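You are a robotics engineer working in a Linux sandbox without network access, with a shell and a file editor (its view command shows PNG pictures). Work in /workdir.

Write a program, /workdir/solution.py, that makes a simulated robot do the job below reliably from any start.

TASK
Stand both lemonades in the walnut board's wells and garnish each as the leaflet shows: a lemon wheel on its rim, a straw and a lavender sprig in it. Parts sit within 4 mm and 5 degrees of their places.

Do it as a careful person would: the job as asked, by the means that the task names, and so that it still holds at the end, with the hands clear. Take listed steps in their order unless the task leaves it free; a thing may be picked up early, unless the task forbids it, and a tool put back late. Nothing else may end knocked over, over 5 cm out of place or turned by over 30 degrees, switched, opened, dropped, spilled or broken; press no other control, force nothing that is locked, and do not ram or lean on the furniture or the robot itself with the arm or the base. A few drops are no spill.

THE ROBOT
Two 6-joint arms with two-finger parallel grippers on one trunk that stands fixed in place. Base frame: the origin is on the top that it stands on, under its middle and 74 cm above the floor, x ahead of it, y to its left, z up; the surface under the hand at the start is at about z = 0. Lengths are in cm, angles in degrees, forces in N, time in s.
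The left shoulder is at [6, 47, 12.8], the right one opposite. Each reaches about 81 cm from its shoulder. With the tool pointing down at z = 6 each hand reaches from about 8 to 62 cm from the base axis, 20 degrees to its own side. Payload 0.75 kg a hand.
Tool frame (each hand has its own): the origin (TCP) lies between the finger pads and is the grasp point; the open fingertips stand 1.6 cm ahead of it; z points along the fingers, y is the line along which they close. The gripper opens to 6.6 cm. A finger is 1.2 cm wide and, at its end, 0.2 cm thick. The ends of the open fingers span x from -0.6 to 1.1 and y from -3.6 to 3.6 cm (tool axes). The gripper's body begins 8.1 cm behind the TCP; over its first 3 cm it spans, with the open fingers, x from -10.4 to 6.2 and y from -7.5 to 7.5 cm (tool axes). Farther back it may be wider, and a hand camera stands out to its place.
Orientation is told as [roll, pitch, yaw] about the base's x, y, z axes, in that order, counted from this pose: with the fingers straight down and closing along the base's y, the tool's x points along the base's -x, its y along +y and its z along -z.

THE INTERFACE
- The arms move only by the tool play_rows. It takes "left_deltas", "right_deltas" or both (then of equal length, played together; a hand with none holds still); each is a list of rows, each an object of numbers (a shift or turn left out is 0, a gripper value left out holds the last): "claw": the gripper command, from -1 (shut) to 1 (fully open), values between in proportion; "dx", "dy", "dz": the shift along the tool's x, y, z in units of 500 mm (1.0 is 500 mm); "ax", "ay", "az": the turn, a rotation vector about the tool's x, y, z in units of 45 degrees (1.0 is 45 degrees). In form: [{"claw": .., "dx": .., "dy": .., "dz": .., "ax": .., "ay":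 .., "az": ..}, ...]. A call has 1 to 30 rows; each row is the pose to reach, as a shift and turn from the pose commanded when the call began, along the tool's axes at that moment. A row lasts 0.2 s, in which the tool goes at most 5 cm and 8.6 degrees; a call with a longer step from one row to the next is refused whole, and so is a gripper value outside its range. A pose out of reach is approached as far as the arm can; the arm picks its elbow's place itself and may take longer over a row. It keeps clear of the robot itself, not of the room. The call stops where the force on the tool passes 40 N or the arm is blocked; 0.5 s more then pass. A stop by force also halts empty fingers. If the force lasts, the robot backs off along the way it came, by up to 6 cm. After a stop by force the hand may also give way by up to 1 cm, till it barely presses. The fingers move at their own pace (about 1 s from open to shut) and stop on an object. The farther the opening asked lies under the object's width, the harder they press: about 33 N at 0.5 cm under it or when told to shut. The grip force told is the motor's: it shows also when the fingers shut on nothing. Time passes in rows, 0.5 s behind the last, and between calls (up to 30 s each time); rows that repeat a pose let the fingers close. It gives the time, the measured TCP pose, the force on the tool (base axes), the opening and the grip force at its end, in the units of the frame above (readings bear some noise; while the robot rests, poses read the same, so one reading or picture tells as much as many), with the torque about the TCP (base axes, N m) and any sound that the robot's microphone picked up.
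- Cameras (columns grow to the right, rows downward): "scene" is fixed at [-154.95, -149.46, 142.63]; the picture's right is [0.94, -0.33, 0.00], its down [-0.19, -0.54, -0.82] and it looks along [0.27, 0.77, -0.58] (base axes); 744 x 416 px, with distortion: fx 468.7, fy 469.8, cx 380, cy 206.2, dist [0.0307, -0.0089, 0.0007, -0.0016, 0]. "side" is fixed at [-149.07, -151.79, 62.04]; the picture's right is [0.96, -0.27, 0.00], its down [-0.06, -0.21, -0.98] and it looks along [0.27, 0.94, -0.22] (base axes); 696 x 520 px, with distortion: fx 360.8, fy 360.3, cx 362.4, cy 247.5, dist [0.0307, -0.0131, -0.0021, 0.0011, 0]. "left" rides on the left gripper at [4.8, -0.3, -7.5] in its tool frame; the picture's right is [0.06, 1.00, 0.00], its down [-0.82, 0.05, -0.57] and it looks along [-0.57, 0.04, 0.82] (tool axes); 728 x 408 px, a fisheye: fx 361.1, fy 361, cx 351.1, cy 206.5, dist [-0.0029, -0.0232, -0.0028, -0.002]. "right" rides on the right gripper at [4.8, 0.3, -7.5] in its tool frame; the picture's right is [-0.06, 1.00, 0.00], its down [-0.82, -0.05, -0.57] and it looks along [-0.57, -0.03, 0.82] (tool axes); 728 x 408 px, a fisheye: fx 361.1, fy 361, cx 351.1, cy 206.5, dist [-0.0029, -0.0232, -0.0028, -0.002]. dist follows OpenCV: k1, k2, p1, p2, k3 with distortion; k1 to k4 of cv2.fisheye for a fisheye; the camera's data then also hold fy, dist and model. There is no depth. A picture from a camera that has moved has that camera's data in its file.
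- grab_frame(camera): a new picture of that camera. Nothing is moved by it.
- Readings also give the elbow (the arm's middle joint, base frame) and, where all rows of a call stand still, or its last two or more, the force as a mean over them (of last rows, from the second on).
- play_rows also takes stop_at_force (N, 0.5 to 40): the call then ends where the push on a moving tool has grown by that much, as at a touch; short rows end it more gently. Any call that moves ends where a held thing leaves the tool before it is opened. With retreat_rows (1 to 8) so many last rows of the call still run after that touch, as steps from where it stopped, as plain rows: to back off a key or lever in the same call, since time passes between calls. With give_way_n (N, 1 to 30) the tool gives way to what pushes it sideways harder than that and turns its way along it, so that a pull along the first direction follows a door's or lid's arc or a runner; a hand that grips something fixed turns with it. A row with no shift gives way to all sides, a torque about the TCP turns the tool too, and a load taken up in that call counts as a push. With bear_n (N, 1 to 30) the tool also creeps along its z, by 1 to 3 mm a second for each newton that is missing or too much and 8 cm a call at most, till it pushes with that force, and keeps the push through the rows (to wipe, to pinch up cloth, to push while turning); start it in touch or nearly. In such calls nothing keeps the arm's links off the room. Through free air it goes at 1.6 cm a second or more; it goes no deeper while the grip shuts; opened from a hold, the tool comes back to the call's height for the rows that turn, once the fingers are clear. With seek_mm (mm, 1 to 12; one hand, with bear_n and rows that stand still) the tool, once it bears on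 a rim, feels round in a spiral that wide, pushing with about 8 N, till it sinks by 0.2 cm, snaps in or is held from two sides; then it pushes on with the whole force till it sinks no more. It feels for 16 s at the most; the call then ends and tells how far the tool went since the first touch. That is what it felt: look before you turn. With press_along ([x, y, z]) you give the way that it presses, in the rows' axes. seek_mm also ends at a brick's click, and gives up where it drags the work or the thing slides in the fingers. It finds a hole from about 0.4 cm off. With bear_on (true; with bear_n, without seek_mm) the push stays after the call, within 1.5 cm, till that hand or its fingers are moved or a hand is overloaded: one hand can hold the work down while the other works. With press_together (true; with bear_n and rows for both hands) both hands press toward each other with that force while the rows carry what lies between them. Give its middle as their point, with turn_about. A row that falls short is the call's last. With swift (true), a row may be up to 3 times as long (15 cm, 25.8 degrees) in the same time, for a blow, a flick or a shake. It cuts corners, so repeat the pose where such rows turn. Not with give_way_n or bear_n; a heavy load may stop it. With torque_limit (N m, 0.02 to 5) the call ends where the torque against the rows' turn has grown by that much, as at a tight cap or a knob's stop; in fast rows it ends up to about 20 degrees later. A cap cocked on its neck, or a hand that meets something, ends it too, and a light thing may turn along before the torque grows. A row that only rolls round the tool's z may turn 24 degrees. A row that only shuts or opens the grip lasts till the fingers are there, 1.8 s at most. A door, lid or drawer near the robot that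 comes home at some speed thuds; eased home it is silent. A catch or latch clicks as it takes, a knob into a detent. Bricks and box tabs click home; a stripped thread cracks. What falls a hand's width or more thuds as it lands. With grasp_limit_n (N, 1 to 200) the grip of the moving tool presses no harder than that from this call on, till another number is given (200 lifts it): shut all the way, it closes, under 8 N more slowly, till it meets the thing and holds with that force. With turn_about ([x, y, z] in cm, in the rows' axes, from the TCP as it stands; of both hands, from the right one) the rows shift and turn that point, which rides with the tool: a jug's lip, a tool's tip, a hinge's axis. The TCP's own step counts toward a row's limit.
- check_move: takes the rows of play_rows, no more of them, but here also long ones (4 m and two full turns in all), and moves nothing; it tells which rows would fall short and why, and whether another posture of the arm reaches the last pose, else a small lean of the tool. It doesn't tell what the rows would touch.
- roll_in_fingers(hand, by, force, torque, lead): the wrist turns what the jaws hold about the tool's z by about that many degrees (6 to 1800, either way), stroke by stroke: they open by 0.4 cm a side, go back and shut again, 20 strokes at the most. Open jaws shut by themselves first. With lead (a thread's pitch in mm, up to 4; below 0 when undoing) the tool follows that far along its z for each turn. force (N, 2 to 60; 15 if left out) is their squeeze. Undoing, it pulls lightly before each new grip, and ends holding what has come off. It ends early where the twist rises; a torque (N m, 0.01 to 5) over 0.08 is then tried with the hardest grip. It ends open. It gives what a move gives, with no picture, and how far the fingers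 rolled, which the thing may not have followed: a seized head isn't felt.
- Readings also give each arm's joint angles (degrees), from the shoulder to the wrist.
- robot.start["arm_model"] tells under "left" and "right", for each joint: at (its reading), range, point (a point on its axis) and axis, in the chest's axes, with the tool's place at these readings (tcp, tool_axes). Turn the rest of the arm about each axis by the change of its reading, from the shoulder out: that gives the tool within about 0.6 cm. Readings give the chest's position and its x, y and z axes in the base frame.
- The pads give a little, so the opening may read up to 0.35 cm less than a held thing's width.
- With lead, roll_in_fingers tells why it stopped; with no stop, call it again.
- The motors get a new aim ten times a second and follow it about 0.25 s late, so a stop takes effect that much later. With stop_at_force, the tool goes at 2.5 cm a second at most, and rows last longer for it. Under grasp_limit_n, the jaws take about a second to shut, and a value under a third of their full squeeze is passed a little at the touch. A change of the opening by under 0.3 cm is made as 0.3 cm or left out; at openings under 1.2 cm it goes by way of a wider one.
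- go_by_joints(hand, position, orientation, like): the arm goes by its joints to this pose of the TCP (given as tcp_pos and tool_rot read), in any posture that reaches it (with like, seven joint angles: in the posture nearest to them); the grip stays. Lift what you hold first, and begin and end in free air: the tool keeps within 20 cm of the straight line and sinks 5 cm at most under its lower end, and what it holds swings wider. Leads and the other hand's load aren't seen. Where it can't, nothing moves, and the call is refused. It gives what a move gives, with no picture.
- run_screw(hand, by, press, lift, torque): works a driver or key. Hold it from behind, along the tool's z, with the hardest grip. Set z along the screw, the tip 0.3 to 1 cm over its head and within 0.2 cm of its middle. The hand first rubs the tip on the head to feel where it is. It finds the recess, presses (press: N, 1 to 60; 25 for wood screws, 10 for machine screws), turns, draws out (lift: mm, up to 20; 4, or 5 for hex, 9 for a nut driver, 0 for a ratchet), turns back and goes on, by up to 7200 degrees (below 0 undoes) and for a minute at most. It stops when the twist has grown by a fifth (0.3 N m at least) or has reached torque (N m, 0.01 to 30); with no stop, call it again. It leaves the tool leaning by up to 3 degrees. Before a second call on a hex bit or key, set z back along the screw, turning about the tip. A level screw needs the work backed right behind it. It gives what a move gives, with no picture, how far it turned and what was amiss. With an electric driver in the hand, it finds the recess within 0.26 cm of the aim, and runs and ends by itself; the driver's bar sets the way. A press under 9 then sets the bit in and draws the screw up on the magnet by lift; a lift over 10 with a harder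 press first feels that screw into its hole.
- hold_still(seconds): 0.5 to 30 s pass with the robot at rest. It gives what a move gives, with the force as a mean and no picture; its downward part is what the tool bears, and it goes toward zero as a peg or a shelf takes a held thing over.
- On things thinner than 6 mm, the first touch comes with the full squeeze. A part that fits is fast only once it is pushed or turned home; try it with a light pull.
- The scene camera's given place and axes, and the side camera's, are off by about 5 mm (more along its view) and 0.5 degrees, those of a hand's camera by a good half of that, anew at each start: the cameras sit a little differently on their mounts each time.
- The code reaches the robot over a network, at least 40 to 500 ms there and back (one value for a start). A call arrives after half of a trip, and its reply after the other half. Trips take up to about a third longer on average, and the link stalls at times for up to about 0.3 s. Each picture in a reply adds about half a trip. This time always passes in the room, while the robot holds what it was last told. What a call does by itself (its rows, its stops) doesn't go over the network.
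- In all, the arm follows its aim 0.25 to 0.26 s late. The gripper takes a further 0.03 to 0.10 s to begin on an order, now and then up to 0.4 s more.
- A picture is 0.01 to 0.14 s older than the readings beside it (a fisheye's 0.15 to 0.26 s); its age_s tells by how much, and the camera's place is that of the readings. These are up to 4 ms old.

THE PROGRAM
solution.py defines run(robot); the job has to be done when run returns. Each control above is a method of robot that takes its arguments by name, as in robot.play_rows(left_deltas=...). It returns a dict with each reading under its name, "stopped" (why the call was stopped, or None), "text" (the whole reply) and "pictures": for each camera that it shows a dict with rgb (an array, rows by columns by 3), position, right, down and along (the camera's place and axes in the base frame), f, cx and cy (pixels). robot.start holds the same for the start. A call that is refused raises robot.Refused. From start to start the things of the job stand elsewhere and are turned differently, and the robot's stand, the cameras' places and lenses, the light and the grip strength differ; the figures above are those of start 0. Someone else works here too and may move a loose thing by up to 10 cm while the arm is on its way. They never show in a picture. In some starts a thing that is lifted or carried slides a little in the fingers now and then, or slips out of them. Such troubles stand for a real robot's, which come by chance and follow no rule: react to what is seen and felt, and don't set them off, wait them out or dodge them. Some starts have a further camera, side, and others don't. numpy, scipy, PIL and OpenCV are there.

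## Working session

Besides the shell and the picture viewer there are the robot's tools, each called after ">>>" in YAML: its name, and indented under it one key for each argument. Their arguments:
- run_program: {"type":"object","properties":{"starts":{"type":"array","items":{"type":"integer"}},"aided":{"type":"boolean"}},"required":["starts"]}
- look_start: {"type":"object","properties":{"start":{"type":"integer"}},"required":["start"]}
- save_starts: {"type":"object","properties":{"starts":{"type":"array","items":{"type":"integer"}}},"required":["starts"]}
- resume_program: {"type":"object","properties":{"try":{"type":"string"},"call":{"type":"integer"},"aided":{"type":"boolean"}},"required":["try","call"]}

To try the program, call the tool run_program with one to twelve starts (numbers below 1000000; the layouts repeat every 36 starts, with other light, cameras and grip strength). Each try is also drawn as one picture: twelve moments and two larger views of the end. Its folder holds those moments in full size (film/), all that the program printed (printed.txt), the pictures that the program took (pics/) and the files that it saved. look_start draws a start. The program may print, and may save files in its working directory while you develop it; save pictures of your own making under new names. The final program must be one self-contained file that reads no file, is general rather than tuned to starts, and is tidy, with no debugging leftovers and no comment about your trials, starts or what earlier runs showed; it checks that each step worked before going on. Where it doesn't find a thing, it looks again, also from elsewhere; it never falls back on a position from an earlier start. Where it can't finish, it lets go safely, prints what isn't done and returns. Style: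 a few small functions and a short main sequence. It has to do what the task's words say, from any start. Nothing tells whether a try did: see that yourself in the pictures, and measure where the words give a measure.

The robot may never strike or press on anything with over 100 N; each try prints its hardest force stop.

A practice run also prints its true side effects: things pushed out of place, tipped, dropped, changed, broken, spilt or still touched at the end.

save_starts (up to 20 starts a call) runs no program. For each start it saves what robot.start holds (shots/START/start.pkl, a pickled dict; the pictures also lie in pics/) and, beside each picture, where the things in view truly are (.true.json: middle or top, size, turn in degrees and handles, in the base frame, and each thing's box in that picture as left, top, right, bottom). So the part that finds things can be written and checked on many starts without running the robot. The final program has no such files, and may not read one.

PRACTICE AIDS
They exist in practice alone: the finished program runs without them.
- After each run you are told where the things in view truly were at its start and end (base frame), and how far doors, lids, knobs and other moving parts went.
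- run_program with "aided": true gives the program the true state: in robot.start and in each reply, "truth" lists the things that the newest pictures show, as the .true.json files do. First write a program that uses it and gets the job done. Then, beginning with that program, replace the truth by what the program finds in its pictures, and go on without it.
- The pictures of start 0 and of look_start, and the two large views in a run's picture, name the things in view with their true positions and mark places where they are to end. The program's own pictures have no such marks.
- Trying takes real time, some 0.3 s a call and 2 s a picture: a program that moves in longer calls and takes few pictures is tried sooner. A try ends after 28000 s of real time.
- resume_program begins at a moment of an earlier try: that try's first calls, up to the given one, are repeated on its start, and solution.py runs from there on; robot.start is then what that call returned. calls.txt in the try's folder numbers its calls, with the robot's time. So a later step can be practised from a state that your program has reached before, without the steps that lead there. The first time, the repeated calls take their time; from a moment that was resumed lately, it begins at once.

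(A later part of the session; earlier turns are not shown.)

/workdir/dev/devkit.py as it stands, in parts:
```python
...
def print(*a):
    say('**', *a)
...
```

```bash
cd /workdir; cat src/c_things.py src/d_arm.py
```

```text
# ---------------------------------------------------------------- things
# An outline is a list of curves: points, tangents, outward normals, and a function that tells how much a
# spot looks like that edge (1 and more: enough). It gets at(map, pixels outward) and the pixels to a cm.

def rise(at, name, offset=0.0):
    """How much a map grows outward."""
    return at(name, offset + 0.8) - at(name, offset - 0.8)


def trough(at, name, half):
    """How much lower a map is in a stripe of some half width than on both sides of it."""
    return np.minimum(rise(at, name, half), -rise(at, name, -half))


def prism(eye, rim, normals, up, low, high, count=5):
    """The outline of a prism as an eye sees it."""
    facing, parts = dot(eye - rim, normals) > 0, []
    for height, out in ((low, -up), (high, up)):
        edge = facing != (dot(eye - height * up, out) > 0)
        parts.append((rim[edge] + height * up, np.cross(up, normals[edge]), np.where(facing[:, None], out, normals)[edge]))
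    for i in np.flatnonzero(facing != np.roll(facing, 1)):
        parts.append(line(rim[i] + low * up, rim[i] + high * up, normals[i], count))
    return joined(parts)


def line(a, b, outward, count):
    return np.linspace(a, b, count + 2)[1:-1], np.tile(b - a, (count, 1)), np.tile(outward, (count, 1))


def joined(parts):
    return tuple(map(np.concatenate, zip(*parts)))


def column(low, high, radius, step):
    """Balls [x, y, z, radius] along the z axis."""
    heights = np.linspace(low + radius, high - radius, int(np.ceil((high - low - 2 * radius) / step)) + 1)
    return np.c_[np.outer(heights, Z), np.full(len(heights), radius)]


class Thing:
    """A thing at a pose. Its p is the point by which it is gripped, GRIP above the origin of its shape.

    To find it: its HUE shows over the heights CORE, with RADIUS; at the start p is REST high, it is turned
    like one of TURNS and known to within SPREAD. A picture of it should show its MARKS. BALLS fill it.
    To take it: the HAND, opened WIDE, leans by one of PITCHES and TILTS, comes from one of SPINS, shuts toward
    GAP with FORCE and lifts it by LIFT; it may slide down by SLIDES. To set it: SEAT is the place of its origin
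    (outward, back, up) from the middle of a glass's foot; the hand comes from one of SIDES, at their COSTS, halts
    at STAGES off that place and lets go DROP above it; it has to end within LEEWAY.
    """
    GRIP, FUZZ, TURNS, LOOSE = 0.0, 0.025, [np.eye(3)], spread(0.6, 3)
    WIDE, FORCE, TILTS, SLIDES, COSTS = 3.0, 200, [0], [0], 0
    SPINS = SIDES = np.arange(0, 360, 6)

    def __init__(self, p, R):
        self.p, self.R = p, R

    def place(self, points):
        return self.p + (points - self.GRIP * Z) @ self.R.T

    def local(self, points):
        return (points - self.p) @ self.R + self.GRIP * Z

    def moved(self, change):
        return type(self)(self.p + change[:3], turn(change[3:]) @ self.R)

    def slid(self, up):
        return type(self)(self.p + up * self.R[:, 2], self.R)

    def carried(self, p, R):
        return type(self)(p + R @ self.p, R @ self.R)

    def seen_from(self, p, R):
        return type(self)(R.T @ (self.p - p), R.T @ self.R)

    def balls(self):
        return self.place(self.BALLS[:, :3]), self.BALLS[:, 3]

    def marks(self):
        return self.MARKS

    def stand(self):
        """What it stands in at the start, as [x, y, radius, bottom, top]."""
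        return np.r_[self.p[:2], 0, 0, 0]

    def slumped(self, glass):
        """Other poses in which it may come to rest at a glass."""
        return []


class Fingers(Thing):
    """The open fingers, in tool axes."""

    def outline(self, eye):
        edges = zip(FINGER_EDGES, FINGER_EDGES[1:], (X, -Y, -Y), (14, 6, 16))
        curve = map(finger_points, joined(line(*edge) for edge in edges), (OPEN, 0, 0))
        return [(*curve, lambda at, cm: 18 * rise(at, "blue") * (at("blue", -4) < 0.35))]


class Board(Thing):
    """The board, with its x toward the left well."""
    HALF, CORNER, TOP, FLOOR, WELLS, WELL_RADIUS = np.array([12.5, 6.0]), 2.58, 1.7, 0.8, np.outer([6, -6], X), 2.73
    BALLS = np.array([[x, y, -1.3, 3.0] for x in np.linspace(-9.8, 9.8, 6) for y in (-3.3, 0, 3.3)])
    MARKS = np.array([[x, y, 1.7] for x in (-12, 0, 12) for y in (-5.5, 5.5)])

    def rim(self, count):
        points = ring(count)[:, :2] * self.HALF
        points /= np.abs(points / self.HALF).max(1, keepdims=True)
        core = np.clip(points, self.CORNER - self.HALF, self.HALF - self.CORNER)
        normals = np.c_[unit(points - core), np.zeros(count)]
        return np.c_[core, np.zeros(count)] + self.CORNER * normals, normals

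    def outline(self, eye):
        def edge(at, cm):
            wood = np.maximum(at("warm", -2.5), at("warm", -4.5)) - at("warm", 3) > 0.1
            return 22 * rise(at, "blue") * wood * (at("blue", 3) > 0.25)

        def well_edge(at, cm):
            return 11 * rise(at, "light") * (at("red", 2.5) > 0.1) * (at("red", -4) > 0.1) * (at("yellow", -4) > 0)

        curves = [(*prism(eye, *self.rim(140), Z, 0, self.TOP, 1), edge)]
        for well in self.WELLS:
            far = ring(40)[dot(ring(40), unit(well - eye)) > 0.15]
            curves.append((well + self.TOP * Z + self.WELL_RADIUS * far, np.cross(Z, far), far, well_edge))
        return curves


class Glass(Thing):
    NAME, HUE, CORE, RADIUS, REST = "glass", "drink", (6, 11), 2.0, 11.5
    GRIP, HEIGHT, LEVEL, RIM = 11.5, 15.0, 11.15, 2.8
    BALLS, SPREAD = column(0, 15, 2.9, 2), spread((1, 1, 0.3), 0.2)
    MARKS = np.vstack([np.outer([0.5, 7], Z), 2.8 * ring(4) + 15 * Z])
    HAND, WIDE, PITCHES, GAP, LIFT, SLIDES = "left", OPEN, (30, 22, 38, 46), 4.9, 4.5, (0, 1.3, 2.6)
    SEAT, STAGES, DROP, LEEWAY = (0, 0, 0), np.outer([4.6, 1.2, 0.35], Z), -0.1, (0.6, 0.6, 0.5)

    def outline(self, eye):
        def rim(at, cm):
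            outer, inner = (side * rise(at, "light", side * np.maximum(0.8, 0.09 * cm)) for side in (1, -1))
            return 9 * np.minimum(np.abs(outer), np.abs(inner)) * (outer * inner > 0)

        def wall(at, cm):
            beyond = np.max([np.hypot(6 * rise(at, "light", d), 16 * rise(at, "yellow", d)) for d in (2.5, 4)], 0)
            step = 16 * np.maximum(rise(at, "yellow"), 0) + 6 * np.abs(rise(at, "light"))
            return step * (at("yellow", 2.5) > -0.05) - 0.7 * beyond

        points, along, outward = prism(eye, 2.6 * ring(36), ring(36), Z, 0, self.LEVEL, 14)
        points[:, :2] *= np.interp(points[:, 2:], [0, 10.5, self.LEVEL], [2.47, 2.7, 2.5]) / 2.6
        top = self.HEIGHT * Z + self.RIM * ring(60)
        return [(top, np.cross(Z, ring(60)), ring(60), rim), (points, along, outward, wall)]


class Wheel(Thing):
    """A lemon wheel about its middle, with y across its faces and the slit downward."""
    NAME, HUE, CORE, RADIUS, REST = "lemon wheel", "lemon", (0.6, 2.2), 0.8, 4.9
    GRIP, TURNS, TILTS, LOOSE = 1.7, about(Z, np.array([-60, 0, 60])), (0, -8, 8, -15, 15), spread(0.6, 0.8)
    SPINS = SIDES = np.array([0, 180])
    BALLS = np.array([[2 * np.cos(a), 0, 2 * np.sin(a), 0.5] for a in np.radians(np.arange(0, 360, 20))])
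    SPREAD, MARKS = spread((1, 1, 0.3), (0.5, 0.5, 20)), np.array([[2.4, 0, 0], [-2.4, 0, 0], [0, 0, -2], [0, 0, 0]])
    HAND, PITCHES, FORCE, GAP, LIFT = "right", (35, 28, 42, 20, 50, 10, 58, 0), 5, 0, 4.5
    SEAT, STAGES, DROP, LEEWAY = (2.8, 0, 14.6), np.outer([5, 3.3, 0.5], Z), -0.05, (0.45, 0.36, 0.5)

    def stand(self):
        return np.r_[(self.p + 3.3 * self.R[:, 0] * np.sign(self.R[0, 0]))[:2], 4.8, 0, 3.6]

    def outline(self, eye):
        def edge(at, cm):
            return -7 * rise(at, "yellow") * (at("yellow", -2) > 0.4) * (at("red", -2) < 0.35)

        normals = ring(60)[:, [0, 2, 1]]
        curve = prism(eye, 2.5 * normals, normals, Y, -0.35, 0.35)
        curves = [(*(part[(np.abs(curve[0][:, 0]) > 0.6) | (curve[0][:, 2] > 0)] for part in curve), edge)]
        if abs(unit(eye)[1]) > 0.5:
            face = 0.35 * np.sign(eye[1]) * Y
            slit = joined(line(face + [0.2 * s, 0, -1.9], face + [0.2 * s, 0, 0.2], -s * X, 7) for s in (1, -1))
            curves.append((*slit, edge))
        return curves


class Stick(Thing):
    """A thing that stays on its foot only if it is let go just so. Its risk weighs how far foot and top are off."""
    PITCHES = 55, 48, 62, 40
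    STAGES = np.array([(-5.4, 0, 4), (-5.4, 0, 0.6), (-5.4, 0, 15.5), (0, -0.5, 15.5), (0, -0.5, 1.7)])

    def sunk(self):
        """How much of its length is hidden in the drink, or in what it stands in."""
        foot = self.place(0 * Z)[2]
        return np.clip(((12.2 if foot > 1.4 else 7) - foot) / self.R[2, 2], 0, 12)

    def marks(self):
        return self.MARKS[self.MARKS[:, 2] >= self.sunk()]

    def slumped(self, glass):
        foot = self.place(0 * Z)
        axes = unit(glass.place(2.3 * ring(12) + glass.HEIGHT * Z) - foot)
        return [type(self)(foot + self.GRIP * axis, swing(self.R[:, 2], axis) @ self.R) for axis in axes]


class Straw(Stick):
    NAME, HUE, CORE, RADIUS, REST = "straw", "copper", (7, 19.5), 0.3, 18.9
    GRIP, LENGTH = 18.3, 20.0
    BALLS, SPREAD, MARKS = column(0, 20, 0.45, 1), spread((1, 1, 0.3), 0.7), np.outer([0, 4, 8, 11, 14, 17], Z)
    HAND, GAP, LIFT = "right", 0.35, 6.5
    SEAT, DROP, LEEWAY = (-0.6, 0.66, 1.2), 0.45, (0.38, 0.38, 1.5)

    @staticmethod
    def risk(foot, top):
        return max(*np.abs(top) / (0.1, 0.1, 0.14), np.hypot(*(top - foot)[:2]) / 0.14)

    def bare(self):
        return BareStraw(self.p, self.R)

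    def stand(self):
        return np.r_[self.p[:2], 4, 0, 5]

    def outline(self, eye):
        def edge(at, cm):
            return -8 * rise(at, "warm") * (at("red", -np.maximum(1.5, 0.15 * cm)) > 0.22)

        return [(*prism(eye, 0.4 * ring(16), ring(16), Z, self.sunk(), self.LENGTH, 40), edge)]


class Sprig(Stick):
    """Its stem is too thin to stand on, so its head is leant on the straw's top.

    Their axes are TOUCH apart there, and at least SPAN at the foot. The head slides off unless foot, head and
    straw are in line. The fingers point along that line, to catch it if it does.
    """
    NAME, HUE, CORE, RADIUS, REST = "lavender sprig", "bloom", (20.3, 21.9), 0.4, 20.5
    GRIP, LENGTH, TOUCH, SPAN, FUZZ = 21.6, 23.0, 1.06, 1.6, 0.08
    TURNS, SIDES = about(Z, np.arange(0, 360, 60)) @ about(Y, 23), np.arange(216, 325, 6)
    COSTS = ((SIDES - 270) / 15) ** 2
    BALLS, SPREAD = np.vstack([column(0, 17.7, 0.3, 1), column(17.7, 23, 0.6, 1)]), spread((1, 1, 0.3), (3, 3, 25))
    MARKS = np.outer([0, 2, 7, 11, 15, 17, 19], Z)
    HAND, GAP, LIFT = "left", 0.75, 9.5
    SEAT, DROP, LEEWAY = (-0.6, -0.95, 1.2), 0.2, (0.55, 0.55, 1.5)

    @staticmethod
    def risk(foot, top):
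        return max(*np.abs(top) / (0.1, 0.08, 0.12), abs(foot[1]) / 0.12, abs(1.5 * top[0] - foot[0]) / 0.08)

    def bare(self):
        return BareStem(self.p, self.R)

    def stand(self):
        return np.r_[self.place(4.9 * Z)[:2], 2.8, 0, 7]

    def outline(self, eye):
        def head(at, cm):
            inside = np.mean([at("yellow", d * cm) for d in (-0.4, -0.2, 0, 0.2, 0.4)], 0)
            return 9 * (np.minimum(at("yellow", -0.75 * cm), at("yellow", 0.75 * cm)) - inside) * (inside < -0.08)

        def stem(at, cm):
            core = np.mean([at("leaf", d * cm) for d in (-0.24, -0.12, -0.06, 0, 0, 0.06, 0.12, 0.24)], 0)
            return 5 * core * (1 - np.minimum(at("leaf", -1.2 * cm), at("leaf", 1.2 * cm))) * (
                1 + np.clip(trough(at, "light", np.maximum(0.8, 0.12 * cm)), 0, 0.3))

        def end(at, cm):
            return 7 * (at("yellow", 0.25 * cm) - at("yellow", -0.25 * cm)) * (at("yellow", -0.25 * cm) < -0.1)

        side = unit(np.cross(Z, eye))
        ends = joined(line(z * Z - 0.3 * side, z * Z + 0.3 * side, s * Z, 3) for z, s in ((17.6, -1), (22.7, 1)))
        bloom, stalk = line(17.8 * Z, 22.6 * Z, side, 20), line(self.sunk() * Z, 17.6 * Z, side, 44)
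        return [(*bloom, head), (*stalk, stem), (*ends, end)]


class BareStraw(Straw):
    """A straw that shows from end to end."""

    def sunk(self):
        return 0


class BareStem(Sprig):
    """A sprig's stem that shows from end to end, with the board behind its foot."""
    FUZZ = 0.01

    def sunk(self):
        return 0

    def outline(self, eye):
        def stem(at, cm):
            half = np.maximum(0.8, 0.1 * cm)
            dark, green = np.maximum([trough(at, "light", half), trough(at, "red", half + 0.5)], 0)
            return 10 * dark * (at("red") < 0) + 40 * green

        def foot(at, cm):
            inside, outside = ([at("red", side * d) for d in (3, 5, 8)] for side in (-1, 1))
            return 20 * rise(at, "red") * (np.min(outside, 0) > np.max(inside, 0) + 0.05)

        side = unit(np.cross(Z, eye))
        return [(*line(0.2 * Z, 17.5 * Z, side, 100), stem), (*line(-0.07 * (Z + side), -0.07 * (Z - side), -Z, 3), foot)]


KINDS = Glass, Wheel, Straw, Sprig


def varied(views, point, count):
    """Some of the views, near to a point and from directions that differ."""
    sights = np.array([view.p - point for view in views]).reshape(-1, 3)
    apart, chosen = np.ones(len(views)), []
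    for _ in range(min(count, len(views))):
        chosen.append(np.argmax(apart / np.linalg.norm(sights, axis=1)))
        apart = np.minimum(apart, np.linalg.norm(unit(sights) - unit(sights[chosen[-1]]), axis=1))
    return [views[i] for i in chosen]


def spot(kind, views, low, high):
    """Things of a kind that stand between two corners, the surest first: where the views agree on their hue."""
    cells = grid(low, high, 0.4)
    heights = kind.REST - kind.GRIP + np.linspace(*kind.CORE, 5)
    points = np.dstack([cells, np.zeros(cells.shape[:2])])[:, :, None] + np.outer(heights, Z)
    votes = count = 0
    for view in views:
        pixels = view.pixels(points)
        shown = view.shows(pixels)
        votes, count = votes + np.mean(view.at(kind.HUE, pixels) * shown, -1), count + shown.mean(-1)
    score = gaussian_filter(np.maximum(votes / (count + 0.8) - 0.3, 0), kind.RADIUS / 0.8) - 0.02
    fits = []
    for cell in peaks(score, cells, 6, 4):
        p = np.r_[cell, kind.REST]
        near = varied([view for view in views if view.shows(view.pixels(p[None]))[0]], p, 6)
        if len(near) > 1:
            spreads = [STRAY] * len(near) + [kind.SPREAD]
            tries = [measure(near, [kind(p, R)], spreads, (1.5, 0.8, 0.4)) for R in kind.TURNS]
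            fits.append(measure(near, max(tries, key=lambda fit: fit.hits.sum()).things, spreads))
    return sorted(fits, key=quality, reverse=True)


def spot_board(view, count=3):
    """Likely poses of the board: a walnut patch of its shape on bright ground."""
    cells = grid((-10, -45), (50, 45), 0.5)
    pixels = view.pixels(np.dstack([cells, np.full(cells.shape[:2], 1.2)]))
    wood, shown = view.at("walnut", pixels), view.shows(pixels)
    bright = (view.at("blue", pixels) > 0.4) * (view.at("red", pixels) < 0.1)
    scores, turns = [], about(Z, np.arange(0, 180, 6))
    for R in turns:
        local = np.abs(grid((-17, -17), (17.1, 17.1), 0.5) @ R[:2, :2])
        inner, outer = (np.all(local < Board.HALF + margin, -1) * 1.0 for margin in (0, 3))
        scores.append(sum(cv2.filter2D(image * shown, -1, kernel, borderType=cv2.BORDER_CONSTANT) for image, kernel in
                          ((wood - 0.3 - 0.5 * bright, inner), (0.3 * bright - wood, outer - inner))))
    places = np.dstack([cells, np.argmax(scores, 0)])
    return [Board(np.r_[x, y, 0], turns[int(i)]) for x, y, i in peaks(np.max(scores, 0), places, count, 5)]


# ---------------------------------------------------------------- arms

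# The hand as balls [x, y, z, radius] in tool axes; the fingers' y is counted from the pad.
FINGER_BALLS = np.array([[0.3, 0.1, 1.1, 0.55], [0.3, 0.4, 0.1, 0.75], [0.2, 0.9, -1.2, 1.0], [0.8, 1.4, -2.7, 1.2],
                         [-0.9, 1.4, -2.7, 1.2], [1.0, 1.6, -4.6, 1.4], [-1.5, 1.6, -4.6, 1.4], [0.6, 2.0, -6.8, 1.8],
                         [-1.5, 2.0, -6.8, 1.8]])
BODY_BALLS = np.array([[-0.4, y, -10.6, 3.0] for y in (-5.2, -1.8, 1.8, 5.2)] + [
    [5.0, 0, -8.3, 1.6], [-8.0, 0, -10.6, 3.0], [-4.5, 0, -11.5, 2.6], [0, 0, -14.5, 4.0], [0, 0, -20, 3.6]])
# Prior spreads of an arm's calibration: six joint offsets, a shift, and a turn of the camera.
CALIBRATION_SPREAD = np.array([1.5, 1.2, 1.2, 3.5, 1.8, 3.5, 0.35, 0.35, 0.25, 0.2, 0.2, 0.2])


class Arm:
    """One arm: where it truly is, what its camera sees, and how to move it against its joints' friction."""

    def __init__(self, robot, hand):
        self.robot, self.hand = robot, hand
        self.calibration, self.slack = np.zeros(12), np.zeros(6)
        self.held = None  # in tool axes
        self.origin = None  # the poses after and before lifting it
        self.read(robot.start)
        p, R = forward(hand, self.q)[:2]
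        self.picture = robot.start["pictures"][hand]
        axes = Rotation.from_matrix(np.array([self.picture[name] for name in ("right", "down", "along")], float).T)
        self.given_mount = self.mount = R.T @ (self.picture["position"] - p), R.T @ axes.as_matrix()

    def call(self, control, **arguments):
        try:
            return getattr(self.robot, control)(**arguments)
        except self.robot.Refused as refusal:
            raise Trouble(f"the {self.hand} arm refuses: {refusal}") from refusal

    def read(self, reply):
        R = Rotation.from_euler("xyz", reply[self.hand + "_tool_rot"], degrees=True).as_matrix() @ DOWN
        self.q = inverse(self.hand, np.array(reply[self.hand + "_tcp_pos"], float), R)
        self.gap, self.squeeze, self.reply = reply[self.hand + "_finger_gap"], reply[self.hand + "_gripper_force"], reply

    def true_tool(self, q, calibration=None):
        calibration = self.calibration if calibration is None else calibration
        p, R = forward(self.hand, q + calibration[:6])[:2]
        return p + calibration[6:9], R

    def true_mount(self, calibration=None):
        D = turn((self.calibration if calibration is None else calibration)[9:])
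        return 1.6 * Z + D @ (self.mount[0] - 1.6 * Z), D @ self.mount[1]

    @property
    def tool(self):
        return self.true_tool(self.q)

    @property
    def pose(self):
        return pose_of(self.hand, *self.tool)

    @property
    def homeward(self):
        return unit((shoulder(self.hand) - self.tool[0]) * [1, 1, 0])

    @property
    def upright_pitch(self):
        """The pitch at which the held thing is upright."""
        return np.degrees(np.arctan2(-self.held.R[0, 2], -self.held.R[2, 2]))

    def joints(self, poses):
        """The readings at which the tool truly has these poses."""
        return inverse(self.hand, poses[..., :3] - self.calibration[6:9], axes_of(poses)) - self.calibration[:6]

    def view_of(self, picture, q, gap):
        view = View(picture, self.true_tool(q), self.true_mount(), gap)
        view.q = q
        return view

    def look(self):
        self.read(self.call("hold_still", seconds=0.5))
        self.check_hold()
        return self.view_of(self.call("grab_frame", camera=self.hand)["pictures"][self.hand], self.q, self.gap)

    def check_hold(self):
        if self.held and (self.gap < 0.15 or self.squeeze < 0.8):
            thing, self.held = self.held.carried(*self.tool), None
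            raise Slipped(self, thing)

    def balls(self, poses, opened=0):
        """Centres and radii of balls that fill the arm, the hand and its load (or the hand opened so wide) at some poses."""
        load, sizes = self.held.balls() if self.held and not opened else (np.zeros((0, 3)), [])
        local = np.vstack([finger_points(FINGER_BALLS[:, :3], opened or self.gap), BODY_BALLS[:, :3], load])
        hand = poses[..., None, :3] + local @ np.swapaxes(axes_of(poses), -1, -2)
        elbow, wrist = forward(self.hand, self.joints(poses))[2:]
        links = [shoulder(self.hand) + t * (elbow - shoulder(self.hand)) for t in (0.8, 1)]
        links += [elbow + t * (wrist - elbow) for t in (0.2, 0.4, 0.6, 0.8)]
        radii = np.r_[np.tile(FINGER_BALLS[:, 3], 2), BODY_BALLS[:, 3], sizes, [3.2] * 6]
        return np.concatenate([hand, np.stack(links, -2)], -2), radii

    def rows(self, poses):
        """The rows through some poses. Each joint is led by its sag and its friction's dead band, and eased at the end."""
        slack, last, aims = self.slack, self.q, [self.q + FRICTION * self.slack]
        for q in self.joints(poses):
            slack, last = np.clip(slack + (q - last) / 0.05, -1, 1), q
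            aims.append(q + FRICTION * slack)
        aims = np.array(aims + [aims[-1], last])
        elbow, wrist = forward(self.hand, aims)[2:]
        aims[:, 1] -= 0.02 * np.linalg.norm((wrist - shoulder(self.hand))[:, :2], axis=1)
        aims[:, 2] -= 0.017 * np.linalg.norm((wrist - elbow)[:, :2], axis=1)
        p, R = forward(self.hand, aims)[:2]
        rows = np.c_[(p[1:] - p[0]) @ R[0] / 50, turned_by(R[0].T @ R[1:]) / 45]
        return {self.hand + "_deltas": [dict(zip(("dx", "dy", "dz", "ax", "ay", "az"), row)) for row in rows.tolist()]}

    def can_follow(self, corners):
        """Whether the robot keeps clear of itself on a way."""
        poses = polyline([self.pose, *corners], 1, 2)
        poses = poses[np.unique(np.linspace(1, len(poses) - 1, 28).astype(int))]
        return "meet the robot" not in self.call("check_move", **self.rows(poses))["text"]

    def play(self, poses):
        self.read(self.call("play_rows", **self.rows(poses)))
        self.slack = np.clip(0.4 * (self.joints(poses[-1]) - self.q) / FRICTION, -1, 1)
        self.check_hold()
        if self.reply["stopped"]:
            raise Trouble(f"the {self.hand} arm was stopped: {self.reply['stopped']}")
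        if np.linalg.norm(self.tool[0] - poses[-1, :3]) > (0.5 if "out of reach" in self.reply["text"] else 1.8):
            raise Trouble(f"the {self.hand} arm falls short of its aim")

    def move(self, *corners, step=2.5):
        """Go straight from corner to corner."""
        poses = polyline([self.pose, *corners], step, 2 * step)[1:]
        for part in np.array_split(poses, int(np.ceil(len(poses) / 27))):
            self.play(part)

    def settle(self, goal, within=0.1, tries=6, step=1.0):
        """Move to a pose and correct till the readings agree with it."""
        for _ in range(tries):
            self.move(goal, step=step)
            p, R = self.tool
            miss = turned_by(R @ axes_of(goal).T)
            if np.all(np.abs(p - goal[:3]) < within) and np.hypot(*miss[:2]) < 0.5 and abs(miss[2]) < 0.8:
                return

    def grip(self, *gaps, force=None):
        """Bring the fingers to one opening after another."""
        limit = {"grasp_limit_n": force} if force else {}
        rows = [{"claw": float(np.clip(2 * gap / OPEN - 1, -1, 1))} for gap in gaps for _ in range(4)]
        self.read(self.call("play_rows", **{self.hand + "_deltas": rows}, **limit))


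def polyline(corners, step, turn_step):
    """Poses along straight lines between corners, evenly spaced."""
    poses = [corners[0]]
    for a, b in zip(corners, corners[1:]):
        n = max(np.linalg.norm((b - a)[:3]) / step, turning(a, b) / turn_step, 1)
        poses += list(np.linspace(a, b, int(np.ceil(n)) + 1)[1:])
    return np.array(poses)


def turning(a, b):
    """An upper bound on the angle through which the tool turns from pose a to pose b."""
    yaw, pitch, tilt = np.moveaxis(np.abs(b - a)[..., 3:], -1, 0)
    lean = np.sin(np.radians(np.maximum(np.abs(a[..., 4]), np.abs(b[..., 4]))))
    return np.sqrt(yaw ** 2 + pitch ** 2 + tilt ** 2 + 2 * yaw * tilt * lean)


def fit_mount(arm, views):
    """Find where the camera sits on the hand, from the open fingers' edges in the mean of some pictures."""
    picture = dict(views[0].picture, rgb=np.mean([view.picture["rgb"] for view in views], 0))
    view = View(picture, (np.zeros(3), np.eye(3)), arm.given_mount, OPEN)
    view.free[:] = 1
    fit = measure([view], [Fingers(np.zeros(3), np.eye(3))], [spread(0.25, 0.3), FIXED], (0.6, 0.3, 0.15, 0.07, 0.04))
    if fit.hits.sum() > 0.6 * fit.shown.sum():
        arm.mount = fit.views[0].p, fit.views[0].R


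def sight_board(view, guesses):
    """Measure a view's camera against the board; None if the board is near none of the guesses.

    Gives the guess, and a function that tells how badly a camera pose and a board go with the picture.
    """
    fits = [measure([view], [guess], [spread(2, 3), FIXED], (2, 1.2, 0.6, 0.3, 0.2)) for guess in guesses]
    fit = max(fits, key=lambda fit: fit.hits.sum() ** 2 / (fit.shown.sum() + 1), default=None)
    if not fit or fit.hits.sum() < max(70, 0.6 * fit.shown.sum()):
        return None
    seen, guess = fit.views[0], fit.things[0]
    eye, axes, lever = seen.p, seen.R, seen.tool[0] - seen.p
    whiten = np.linalg.inv(np.linalg.cholesky(fit.covariance[:6, :6] + np.diag(spread(0.1, 0.2) ** 2)))

    def misfit(p, R, board):
        D = guess.R @ board.R.T @ R @ axes.T
        return whiten @ np.r_[guess.place(board.local(p)) - eye + D @ lever - lever, turned_by(D)]

    return guess, misfit


def calibrate(arms, sightings, board):
    """Fit both arms' calibrations and the board's pose to all sightings (arm, readings, misfit) of the board."""
    def board_at(x):
        return board.moved(np.r_[x[:2], 0, 0, 0, x[2]])

    def misfits(x):
        rows = [x[3:] / np.tile(CALIBRATION_SPREAD, len(arms))]
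        for arm, q, misfit in sightings:
            calibration = x[3:].reshape(-1, 12)[arms.index(arm)]
            (p, R), (eye, axes) = arm.true_tool(q, calibration), arm.true_mount(calibration)
            row = misfit(p + R @ eye, R @ axes, board_at(x))
            rows.append(row / (1 + row @ row / 40) ** 0.25)
        return np.concatenate(rows)

    x = least_squares(misfits, np.concatenate([np.zeros(3)] + [arm.calibration for arm in arms]), max_nfev=12).x
    for arm, calibration in zip(arms, x[3:].reshape(-1, 12)):
        arm.calibration = calibration
    return board_at(x)
```

```bash
cd /workdir; cat > dev/sheet.py <<'EOF'
import cv2,numpy as np,glob,sys
run,a,b=sys.argv[1],int(sys.argv[2]),int(sys.argv[3])
hand=sys.argv[4] if len(sys.argv)>4 else ''
fs=sorted((f for f in glob.glob(f'/workdir/runs/{run}/pics/*{hand}.png') if a<=int(f.split('/')[-1].split('_')[0])<=b),key=lambda f:int(f.split('/')[-1].split('_')[0]))
ims=[]
for f in fs:
    im=cv2.resize(cv2.imread(f),(728,408))[::-1,::-1].copy()
    im=cv2.resize(im[60:,130:620],None,fx=0.8,fy=0.8,interpolation=cv2.INTER_AREA)
    cv2.putText(im,f.split('/')[-1][:-4],(4,16),0,0.55,(0,255,255),2); ims.append(im)
n=4;ims+=[0*ims[0]]*(-len(ims)%n)
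cv2.imwrite('/tmp/v.png',np.vstack([np.hstack(ims[i:i+n]) for i in range(0,len(ims),n)]));print(len(fs))
EOF
python3 dev/sheet.py 048_start39 1000 1200; ls runs/048_start39/pics | grep png | sort -n | tail -60 | tr '\n' ' '
```

```text
48
1012_left.png 1016_right.png 1018_left.png 1022_right.png 1024_left.png 1028_right.png 1030_left.png 1035_right.png 1037_left.png 1042_right.png 1044_left.png 1053_left.png 1056_left.png 1059_left.png 1066_right.png 1071_right.png 1075_right.png 1077_left.png 1081_left.png 1086_left.png 1091_left.png 1093_right.png 1098_left.png 1102_left.png 1106_left.png 1108_right.png 1112_left.png 1116_left.png 1120_left.png 1130_right.png 1134_right.png 1139_right.png 1142_right.png 1146_right.png 1156_left.png 1158_right.png 1162_left.png 1164_right.png 1169_left.png 1171_right.png 1173_right.png 1182_left.png 1184_right.png 1189_left.png 1191_right.png 1195_left.png 1197_right.png 1202_left.png 1205_right.png 1210_left.png 1212_right.png 1217_left.png 1219_right.png 1230_right.png 1233_right.png 1236_right.png 1243_left.png 1247_left.png 1251_left.png 1253_right.png 
```

```bash
cd /workdir; cat src/e_plan.py src/f_cell.py
```

```text
# ---------------------------------------------------------------- planning
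# An obstacle is a set of upright cylinders, one a row: [x, y, radius, bottom, top].

TABLE = np.array([[0, 0, 300, -50, 0.0]])
MAST = np.array([[0, 0, 5.2, 0, 12]] + [[2.8 - 0.35 * z, 0, 3.2, z, z + 4] for z in range(12, 70, 4)])
ARM_BASES = np.array([[x, y, radius, 0, top] for x, radius, top in ((6, 8, 17.0), (-7, 8, 9)) for y in (47, -47)])
LEAFLET_ZONE = np.array([[131 + 0.7 * z, 0, 100, 0, z + 3] for z in range(0, 25, 4)])
UNSURVEYED = np.array([[0, 0, 300, 0, 23.0]])
EFFORT = np.array([1, 1, 1, 0.15, 0.15, 0.15])  # weights of a pose's parts in the length of a way
RANDOM = np.random.default_rng(1)


def as_obstacle(centres, radii):
    centres, radii = centres.reshape(-1, 3), np.broadcast_to(radii, centres.shape[:-1]).ravel()
    return np.c_[centres[:, :2], radii, centres[:, 2] - radii, centres[:, 2] + radii]


def distance_to(obstacle, points, far=8.0):
    """How far each point is from an obstacle, up to far; below 0 inside it."""
    flat, (ox, oy, radius, bottom, top) = points.reshape(-1, 3), obstacle.T
    low, high = np.min([ox - radius, oy - radius, bottom], 1) - far, np.max([ox + radius, oy + radius, top], 1) + far
    near = np.flatnonzero(np.all([(flat[:, i] > low[i]) & (flat[:, i] < high[i]) for i in range(3)], 0))
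    x, y, z = flat[near].T.astype(np.float32, order="C")
    least, distances = np.full(len(near), far, np.float32), np.full(len(flat), far, np.float32)
    for ox, oy, radius, bottom, top in obstacle.tolist():
        side, over = np.sqrt((x - ox) ** 2 + (y - oy) ** 2) - radius, np.maximum(bottom - z, z - top)
        corner = np.sqrt(np.maximum(side, 0) ** 2 + np.maximum(over, 0) ** 2)
        least = np.minimum(least, corner + np.minimum(np.maximum(side, over), 0))
    distances[near] = least
    return distances.reshape(points.shape[:-1])


def clearance(arm, poses, obstacles, opened=0):
    """How far the arm stays from each obstacle (last axis) at some poses."""
    centres, radii = arm.balls(poses, opened)
    return np.stack([np.min(distance_to(obstacle, centres) - radii, -1) for obstacle in obstacles], -1)


def joint_room(arm, poses):
    """Degrees to the nearest joint limit, or to having the wrist right over the shoulder."""
    q = arm.joints(poses)
    lean = q[..., 1] + (q[..., 2] + KINK) / 2
    return np.minimum(np.minimum(q - JOINT_LOW, JOINT_HIGH - q).min(-1), 3 * (lean - 12))


def effort(a, b):
    return np.linalg.norm((a - b) * EFFORT, axis=-1)


def routes(arm, goal, obstacles):
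    """Corners of clear ways to the goal, ever more roundabout. A load leans no more on the way than at its ends."""
    start = arm.pose
    ends = clearance(arm, np.array([start, goal]), obstacles)
    room = min(0, *joint_room(arm, np.array([start, goal]))) - 1.5

    def cost(paths, shyness=0.15):
        run = np.pad(np.cumsum(effort(paths[:, 1:], paths[:, :-1]), 1), ((0, 0), (1, 0)))[..., None]
        needed, wished = (np.minimum(ends[0] + k * run, ends[1] + k * (run[:, -1:] - run)) for k in (0.15, shyness))
        clear = clearance(arm, paths, obstacles)
        strain = np.maximum(room - joint_room(arm, paths), 0).max(1)
        strain += np.abs(np.diff(arm.joints(paths), axis=1)).max((1, 2)) > 90
        tight = np.maximum(np.minimum(wished, 3) - clear, 0).max(2)
        safe = (strain == 0) & np.all(clear > np.minimum(needed - 0.25, 1.2), (1, 2))
        return run[:, -1, 0] + 30 * tight.max(1) ** 2 + 60 * np.mean(tight, 1) + 20 * strain + 100 * ~safe, safe

    price, safe = cost(polyline([start, goal], 1, 3)[None])
    if safe[0] and price[0] < effort(start, goal) + 3:
        yield [goal]
    stray = np.array([6, 6, 5, 25, 10, 8]) * ([1, 1, 1, 1, 0, 0] if arm.held else 1)
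    for boldness, shyness in ((1, 0.15), (1.5, 0.4), (2, 0.8)):
        lifted = np.linspace(start, goal, 3) + np.multiply.outer([0, 4, 8, 13, 18], [0, 0, 1, 0, 0, 0])[:, None]
        elite = np.vstack([lifted, np.linspace(start, goal, 5)[None, 1:4]])
        for scale in np.geomspace(boldness, 0.12, 9):
            noise = RANDOM.normal(size=(100, 3, 6)) * (RANDOM.random((100, 3, 1)) < 0.6)
            vias = np.vstack([elite, elite[RANDOM.integers(len(elite), size=100)] + noise * stray * scale])
            corners = np.concatenate([np.tile(start, (len(vias), 1, 1)), vias, np.tile(goal, (len(vias), 1, 1))], 1)
            paths = np.linspace(corners[:, :-1], corners[:, 1:], 8, endpoint=False, axis=2).reshape(len(vias), -1, 6)
            elite = vias[np.argsort(cost(np.concatenate([paths, corners[:, -1:]], 1), shyness)[0])[:10]]
        for vias in elite:
            if cost(polyline([start, *vias, goal], 0.8, 3)[None])[1][0]:
                yield [*vias, goal]
                break


def travel(arm, goals, obstacles):
    """Go to the first of some goals to which there is a clear way, and tell which it was.

    A goal is a pose, or a pose followed by others that the arm must be able to go on to from there.
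    """
    for i, (goal, *beyond) in enumerate(map(np.atleast_2d, goals)):
        for corners in routes(arm, goal, obstacles):
            if arm.can_follow(corners + beyond):
                arm.move(*corners, step=2.0 if arm.held else 3.0)
                return i
    raise Trouble(f"the {arm.hand} arm has no clear way to where it is needed")


def travel_to_best(arm, poses, scores, obstacles):
    best = np.argsort(-scores)[[rank for rank in (0, 1, 2, 4, 8, 16, 32, 64, 128) if rank < len(scores)]]
    return best[travel(arm, poses[best], obstacles)]


def run_up(arm, near, goal, obstacles):
    """A clear pose about a near one, from which all joints have to slide to the goal, so that none sticks short."""
    poses = near + np.array([[0, 0, up, yaw, 0, 0] for up in (0, 1) for yaw in (-6, -3, 0, 3, 6)])
    sliding = np.min(np.abs(arm.joints(poses) - arm.joints(goal)) / FRICTION, 1)
    tight = np.maximum(1.5 - clearance(arm, poses, obstacles), 0).sum(1) + (joint_room(arm, poses) < 0)
    return poses[np.argmax(sliding - 10 * tight)]


def vantages(arm, points, distance, obstacles, screens, count=20000):
    """The present pose and random ones, if clear, from which the hand's camera looks toward some points.

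    Gives the poses, the camera's places, and which of the points each one shows.
    """
    eye = View(arm.picture, (np.zeros(3), np.eye(3)), arm.true_mount(), arm.gap)
    pitch, sway = (arm.upright_pitch, [175, 12, 12]) if arm.held else (15, [175, 50, 60])
    angles = RANDOM.uniform(-1, 1, (count, 3)) * sway + [-65 * SIDE[arm.hand], pitch, 0]
    rays = eye.rays(RANDOM.uniform([0.25, 0.1], [0.75, 0.8], (count, 2)) * eye.size)
    target = eye.p + rays * RANDOM.uniform(*distance, (count, 1))
    offsets = np.einsum("nij,nj->ni", axes_of(np.pad(angles, ((0, 0), (3, 0)))), target)
    poses = np.vstack([arm.pose, np.c_[points.mean(0) - offsets, angles]])
    poses = poses[joint_room(arm, poses) > 2]
    poses = poses[clearance(arm, poses, obstacles).min(-1) > 2.5]
    pixels = eye.pixels((points - poses[:, None, :3]) @ axes_of(poses))
    seen = eye.holds(pixels, 14) & eye.shows(pixels)
    keep = np.argsort(-seen.sum(1), kind="stable")[:900]
    poses, seen = poses[keep], seen[keep]
    eyes = poses[:, :3] + axes_of(poses) @ eye.p
    sights = np.linspace(eyes[:, None], points + 4 * unit(eyes[:, None] - points), 16)
    for screen in screens:
        seen &= distance_to(screen, sights, 0.1).min(0) > 0
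    if not seen.any():
        raise Trouble(f"the {arm.hand} hand has nowhere to look from")
    return poses, eyes, seen


# ---------------------------------------------------------------- the work place

LEFT_WELL, RIGHT_WELL = 0, 1
REGIONS = {"left": ((-14, -12), (46, 48)), "right": ((-14, -48), (48, 12))}  # where each hand's things may stand


def name_of(kind, well):
    return f"the {('left', 'right')[well]} {kind.NAME}"


class Cell:
    """Both arms and all that is known about the things on the table."""

    def __init__(self, robot):
        self.arms = {hand: Arm(robot, hand) for hand in SIDE}
        self.board, self.stock, self.stands = None, [], []
        self.placed, self.verdicts, self.setbacks = {}, {}, Counter()  # by kind and well

    def other(self, arm):
        return next(other for other in self.arms.values() if other is not arm)

    def screens(self, arm, *ignored):
        """What may stand in the line of sight of an arm's camera."""
        other, things = self.other(arm), [self.board, *self.stock, *self.placed.values()]
        balls = [other.balls(other.pose)] + [thing.balls() for thing in things if thing and thing not in ignored]
        return [MAST, *self.stands, *(as_obstacle(*each) for each in balls)]

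    def obstacles(self, arm, *ignored):
        return [ARM_BASES, TABLE, LEAFLET_ZONE, *self.screens(arm, *ignored)]

    def park(self, arm):
        """Take a hand up and to its own side."""
        side = SIDE[arm.hand]
        x, y, yaw, pitch = (27, 25, -40, arm.upright_pitch) if arm.held else (19, 38, -50, 10)
        goals = [np.array([x, y * side, z, yaw * side, pitch, 0.0]) for z in (33, 38)]
        if effort(arm.pose, goals[0]) > 2:
            travel(arm, goals, self.obstacles(arm))

    def rise(self, arm):
        """Take a hand straight up over all things, as far as that goes."""
        goals = [shifted(arm.pose, max(33 - arm.pose[2], 0) * (Z + share * arm.homeward)) for share in (0, 0.3, 0.6)]
        try:
            travel(arm, [goal for goal in goals if joint_room(arm, goal) > 0], self.obstacles(arm))
        except Trouble:
            self.park(arm)

    def sound(self, *kinds):
        """The parts of some kinds that are known to be in place, by kind and well."""
        return {key: self.placed[key] for key in product(kinds, (LEFT_WELL, RIGHT_WELL)) if self.verdicts.get(key)}

    def disturb(self, well, kinds=(Straw, Sprig)):
        """Work at a glass may have upset its garnish."""
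        for kind in kinds:
            self.verdicts.pop((kind, well), None)

    def forget(self, thing):
        self.stock = [other for other in self.stock if other is not thing]
        self.placed = {key: other for key, other in self.placed.items() if other is not thing}

    def note(self, thing):
        """Remember a thing that has left the fingers. Tells if that was at a place of its kind."""
        kind = type(thing)
        for well in (LEFT_WELL, RIGHT_WELL):
            if (kind, well) not in self.placed and (kind is Glass or (Glass, well) in self.placed):
                seat = self.seat(kind, well)
                off = thing.place(0 * Z) - seat.place(0 * Z)
                if np.hypot(*off[:2]) < 2.5:
                    self.placed[kind, well] = thing if off[2] < 0.5 else thing.moved(np.r_[-off[2] * Z, 0, 0, 0])
                    self.disturb(well)
                    return True
        self.stock.append(thing)
        return False

    def offset(self, well, parts):
        """A shift given as (outward, back, up) at a well."""
        return (np.array(parts) * [np.sign(Board.WELLS[well, 0]), -1, 1]) @ self.board.R.T

    def seat(self, kind, well):
        """A thing of a kind in its place."""
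        middle = self.board.place(Board.WELLS[well]) if kind is Glass else self.placed[Glass, well].place(0 * Z)
        foot, R = np.r_[middle[:2], Board.FLOOR] + self.offset(well, kind.SEAT), self.board.R
        if kind is Sprig:
            straw = self.placed[Straw, well] if self.verdicts.get((Straw, well)) else self.seat(Straw, well)
            top, back = straw.place(Straw.LENGTH * Z), self.offset(well, Y)
            foot = foot - max(Sprig.SPAN - (top - foot) @ back, 0) * back
            reach = top - foot
            R = swing(Z, unit(reach - Sprig.TOUCH * unit(reach * [1, 1, 0]))) @ about(Z, bearing(reach) + 90)
        return kind(foot + kind.GRIP * R[:, 2], R)


def first_sighting(cell, arm):
    """Look for the board from one high place after another."""
    side = SIDE[arm.hand]
    for pose in ([19, 26, 31, -88, -5, 0], [24, 22, 30, -80, -8, 0], [15, 24, 31, -95, -5, 0], [16, 34, 34, -85, 0, 0]):
        travel(arm, [np.array(pose, float) * [1, side, 1, side, 1, 1]], cell.obstacles(arm) + [UNSURVEYED])
        view = arm.look()
        sighting = sight_board(view, spot_board(view))
        if sighting:
            return view, sighting
    raise Trouble("the board is not to be seen")


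def calibrate_arm(cell, arm, sightings, count=9):
    """Photograph the board from postures that differ as much as can be, and fit the arm's errors to that."""
    view, sighting = first_sighting(cell, arm)
    views = []
    for _ in range(2 * count):
        views.append(view)
        if sighting:
            sightings.append((arm, view.q, sighting[1]))
            fit_mount(arm, views)
            cell.board = calibrate(list(cell.arms.values()), sightings, cell.board or sighting[0])
        if sum(owner is arm for owner, _, _ in sightings) >= count:
            return views
        obstacles = cell.obstacles(arm) + [UNSURVEYED]
        poses, _, seen = vantages(arm, cell.board.place(Board.MARKS), (36, 52), obstacles, cell.screens(arm))
        novelty = np.linalg.norm((arm.joints(poses)[:, None] - [v.q for v in views]) * [2, 1.5, 1, 1, 1, 0.4], axis=-1)
        travel_to_best(arm, poses, novelty.min(1) - 0.3 * effort(arm.pose, poses) + 100 * seen.sum(1), obstacles)
        view = arm.look()
        sighting = sight_board(view, [cell.board] + spot_board(view, 1))
    raise Trouble("the board was seen too seldom to calibrate the arm")


def get_ready(cell):
    """Calibrate both arms and find the things."""
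    for arm in cell.arms.values():
        cell.park(arm)
    sightings, taken = [], []
    for arm in cell.arms.values():
        taken += [(arm, view) for view in calibrate_arm(cell, arm, sightings)]
        cell.park(arm)
    views = [arm.view_of(view.picture, view.q, view.gap) for arm, view in taken]
    for arm in cell.arms.values():
        survey(cell, arm, views)
        cell.park(arm)


def look_round(cell, arm, views):
    """Take a picture, from above all things, of that part of the arm's side which the views show least."""
    cells = grid(*REGIONS[arm.hand], 5)[1:-1, 1:-1].reshape(-1, 2)
    points = np.c_[cells, RANDOM.uniform(5, 20, len(cells))]
    count = sum(view.shows(view.pixels(points)) * (np.linalg.norm(points - view.p, axis=1) < 50) for view in views)
    obstacles = cell.obstacles(arm) + [UNSURVEYED]
    poses, eyes, seen = vantages(arm, points, (25, 45), obstacles, [], 8000)
    fresh = np.min([np.linalg.norm(eyes - view.p, axis=1) for view in views] + [np.full(len(eyes), 15)], 0)
    travel_to_best(arm, poses, (seen / (1 + count) ** 2).sum(1) * fresh / (60 + effort(arm.pose, poses)), obstacles)
    return arm.look()


def find_stock(cell, kind, views):
    """The things of a kind that wait to be placed, as far as the views show them; and whether these are all."""
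    known = [thing for thing in cell.placed.values() if type(thing) is kind]
    found = []
    for fit in spot(kind, views, *REGIONS[kind.HAND]):
        thing = fit.things[0]
        if quality(fit) > 0.3 and all(np.linalg.norm((thing.p - other.p)[:2]) > 3 for other in known + found):
            found.append(thing)
    return found[:2 - len(known)], len(known + found) >= 2


def survey(cell, arm, views=()):
    """Find the things on an arm's side, with as many new pictures as it takes."""
    views, kinds = list(views), [kind for kind in KINDS if kind.HAND == arm.hand]
    for count in range(1, 11):
        views.append(look_round(cell, arm, views))
        if count >= 3:
            found, complete = zip(*(find_stock(cell, kind, views) for kind in kinds))
            if all(complete):
                break
    cell.stock = [thing for thing in cell.stock if thing.HAND != arm.hand] + sum(found, [])
    cell.stands += [thing.stand()[None] for thing in sum(found, [])]


def find_board(cell, arm):
    """Seek the board anew; what is in place on it goes along with it."""
    obstacles, old = cell.obstacles(arm) + [UNSURVEYED], cell.board
    poses, eyes, seen = vantages(arm, old.place(1.5 * Board.MARKS), (36, 52), obstacles, cell.screens(arm))
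    travel_to_best(arm, poses, 30 * seen.sum(1) - angle_between(eyes - old.p, Z), obstacles)
    view = arm.look()
    fits = [measure([view], [guess], [STRAY, spread((2, 2, 0), (0, 0, 5))], (2, 1.2, 0.6, 0.3, 0.2))
            for guess in [old] + spot_board(view)]
    fit = max(fits, key=quality)
    new = Board(fit.things[0].p, about(Z, wrap(bearing(fit.things[0].R[:, 0]), bearing(old.R[:, 0]), 180)))
    if quality(fit) > 0.35 and np.abs(new.place(Board.WELLS) - old.place(Board.WELLS)).max() > 0.7:
        cell.board = new
        cell.placed = {key: thing.seen_from(old.p, old.R).carried(new.p, new.R) for key, thing in cell.placed.items()}


def search(cell, kind):
    """Look again for the board, and for the things on the side of some kind if none is in that hand."""
    arm = cell.arms[kind.HAND]
    seeker = cell.other(arm) if arm.held else arm
    cell.rise(seeker)
    find_board(cell, seeker)
    if not arm.held:
        survey(cell, arm)
```

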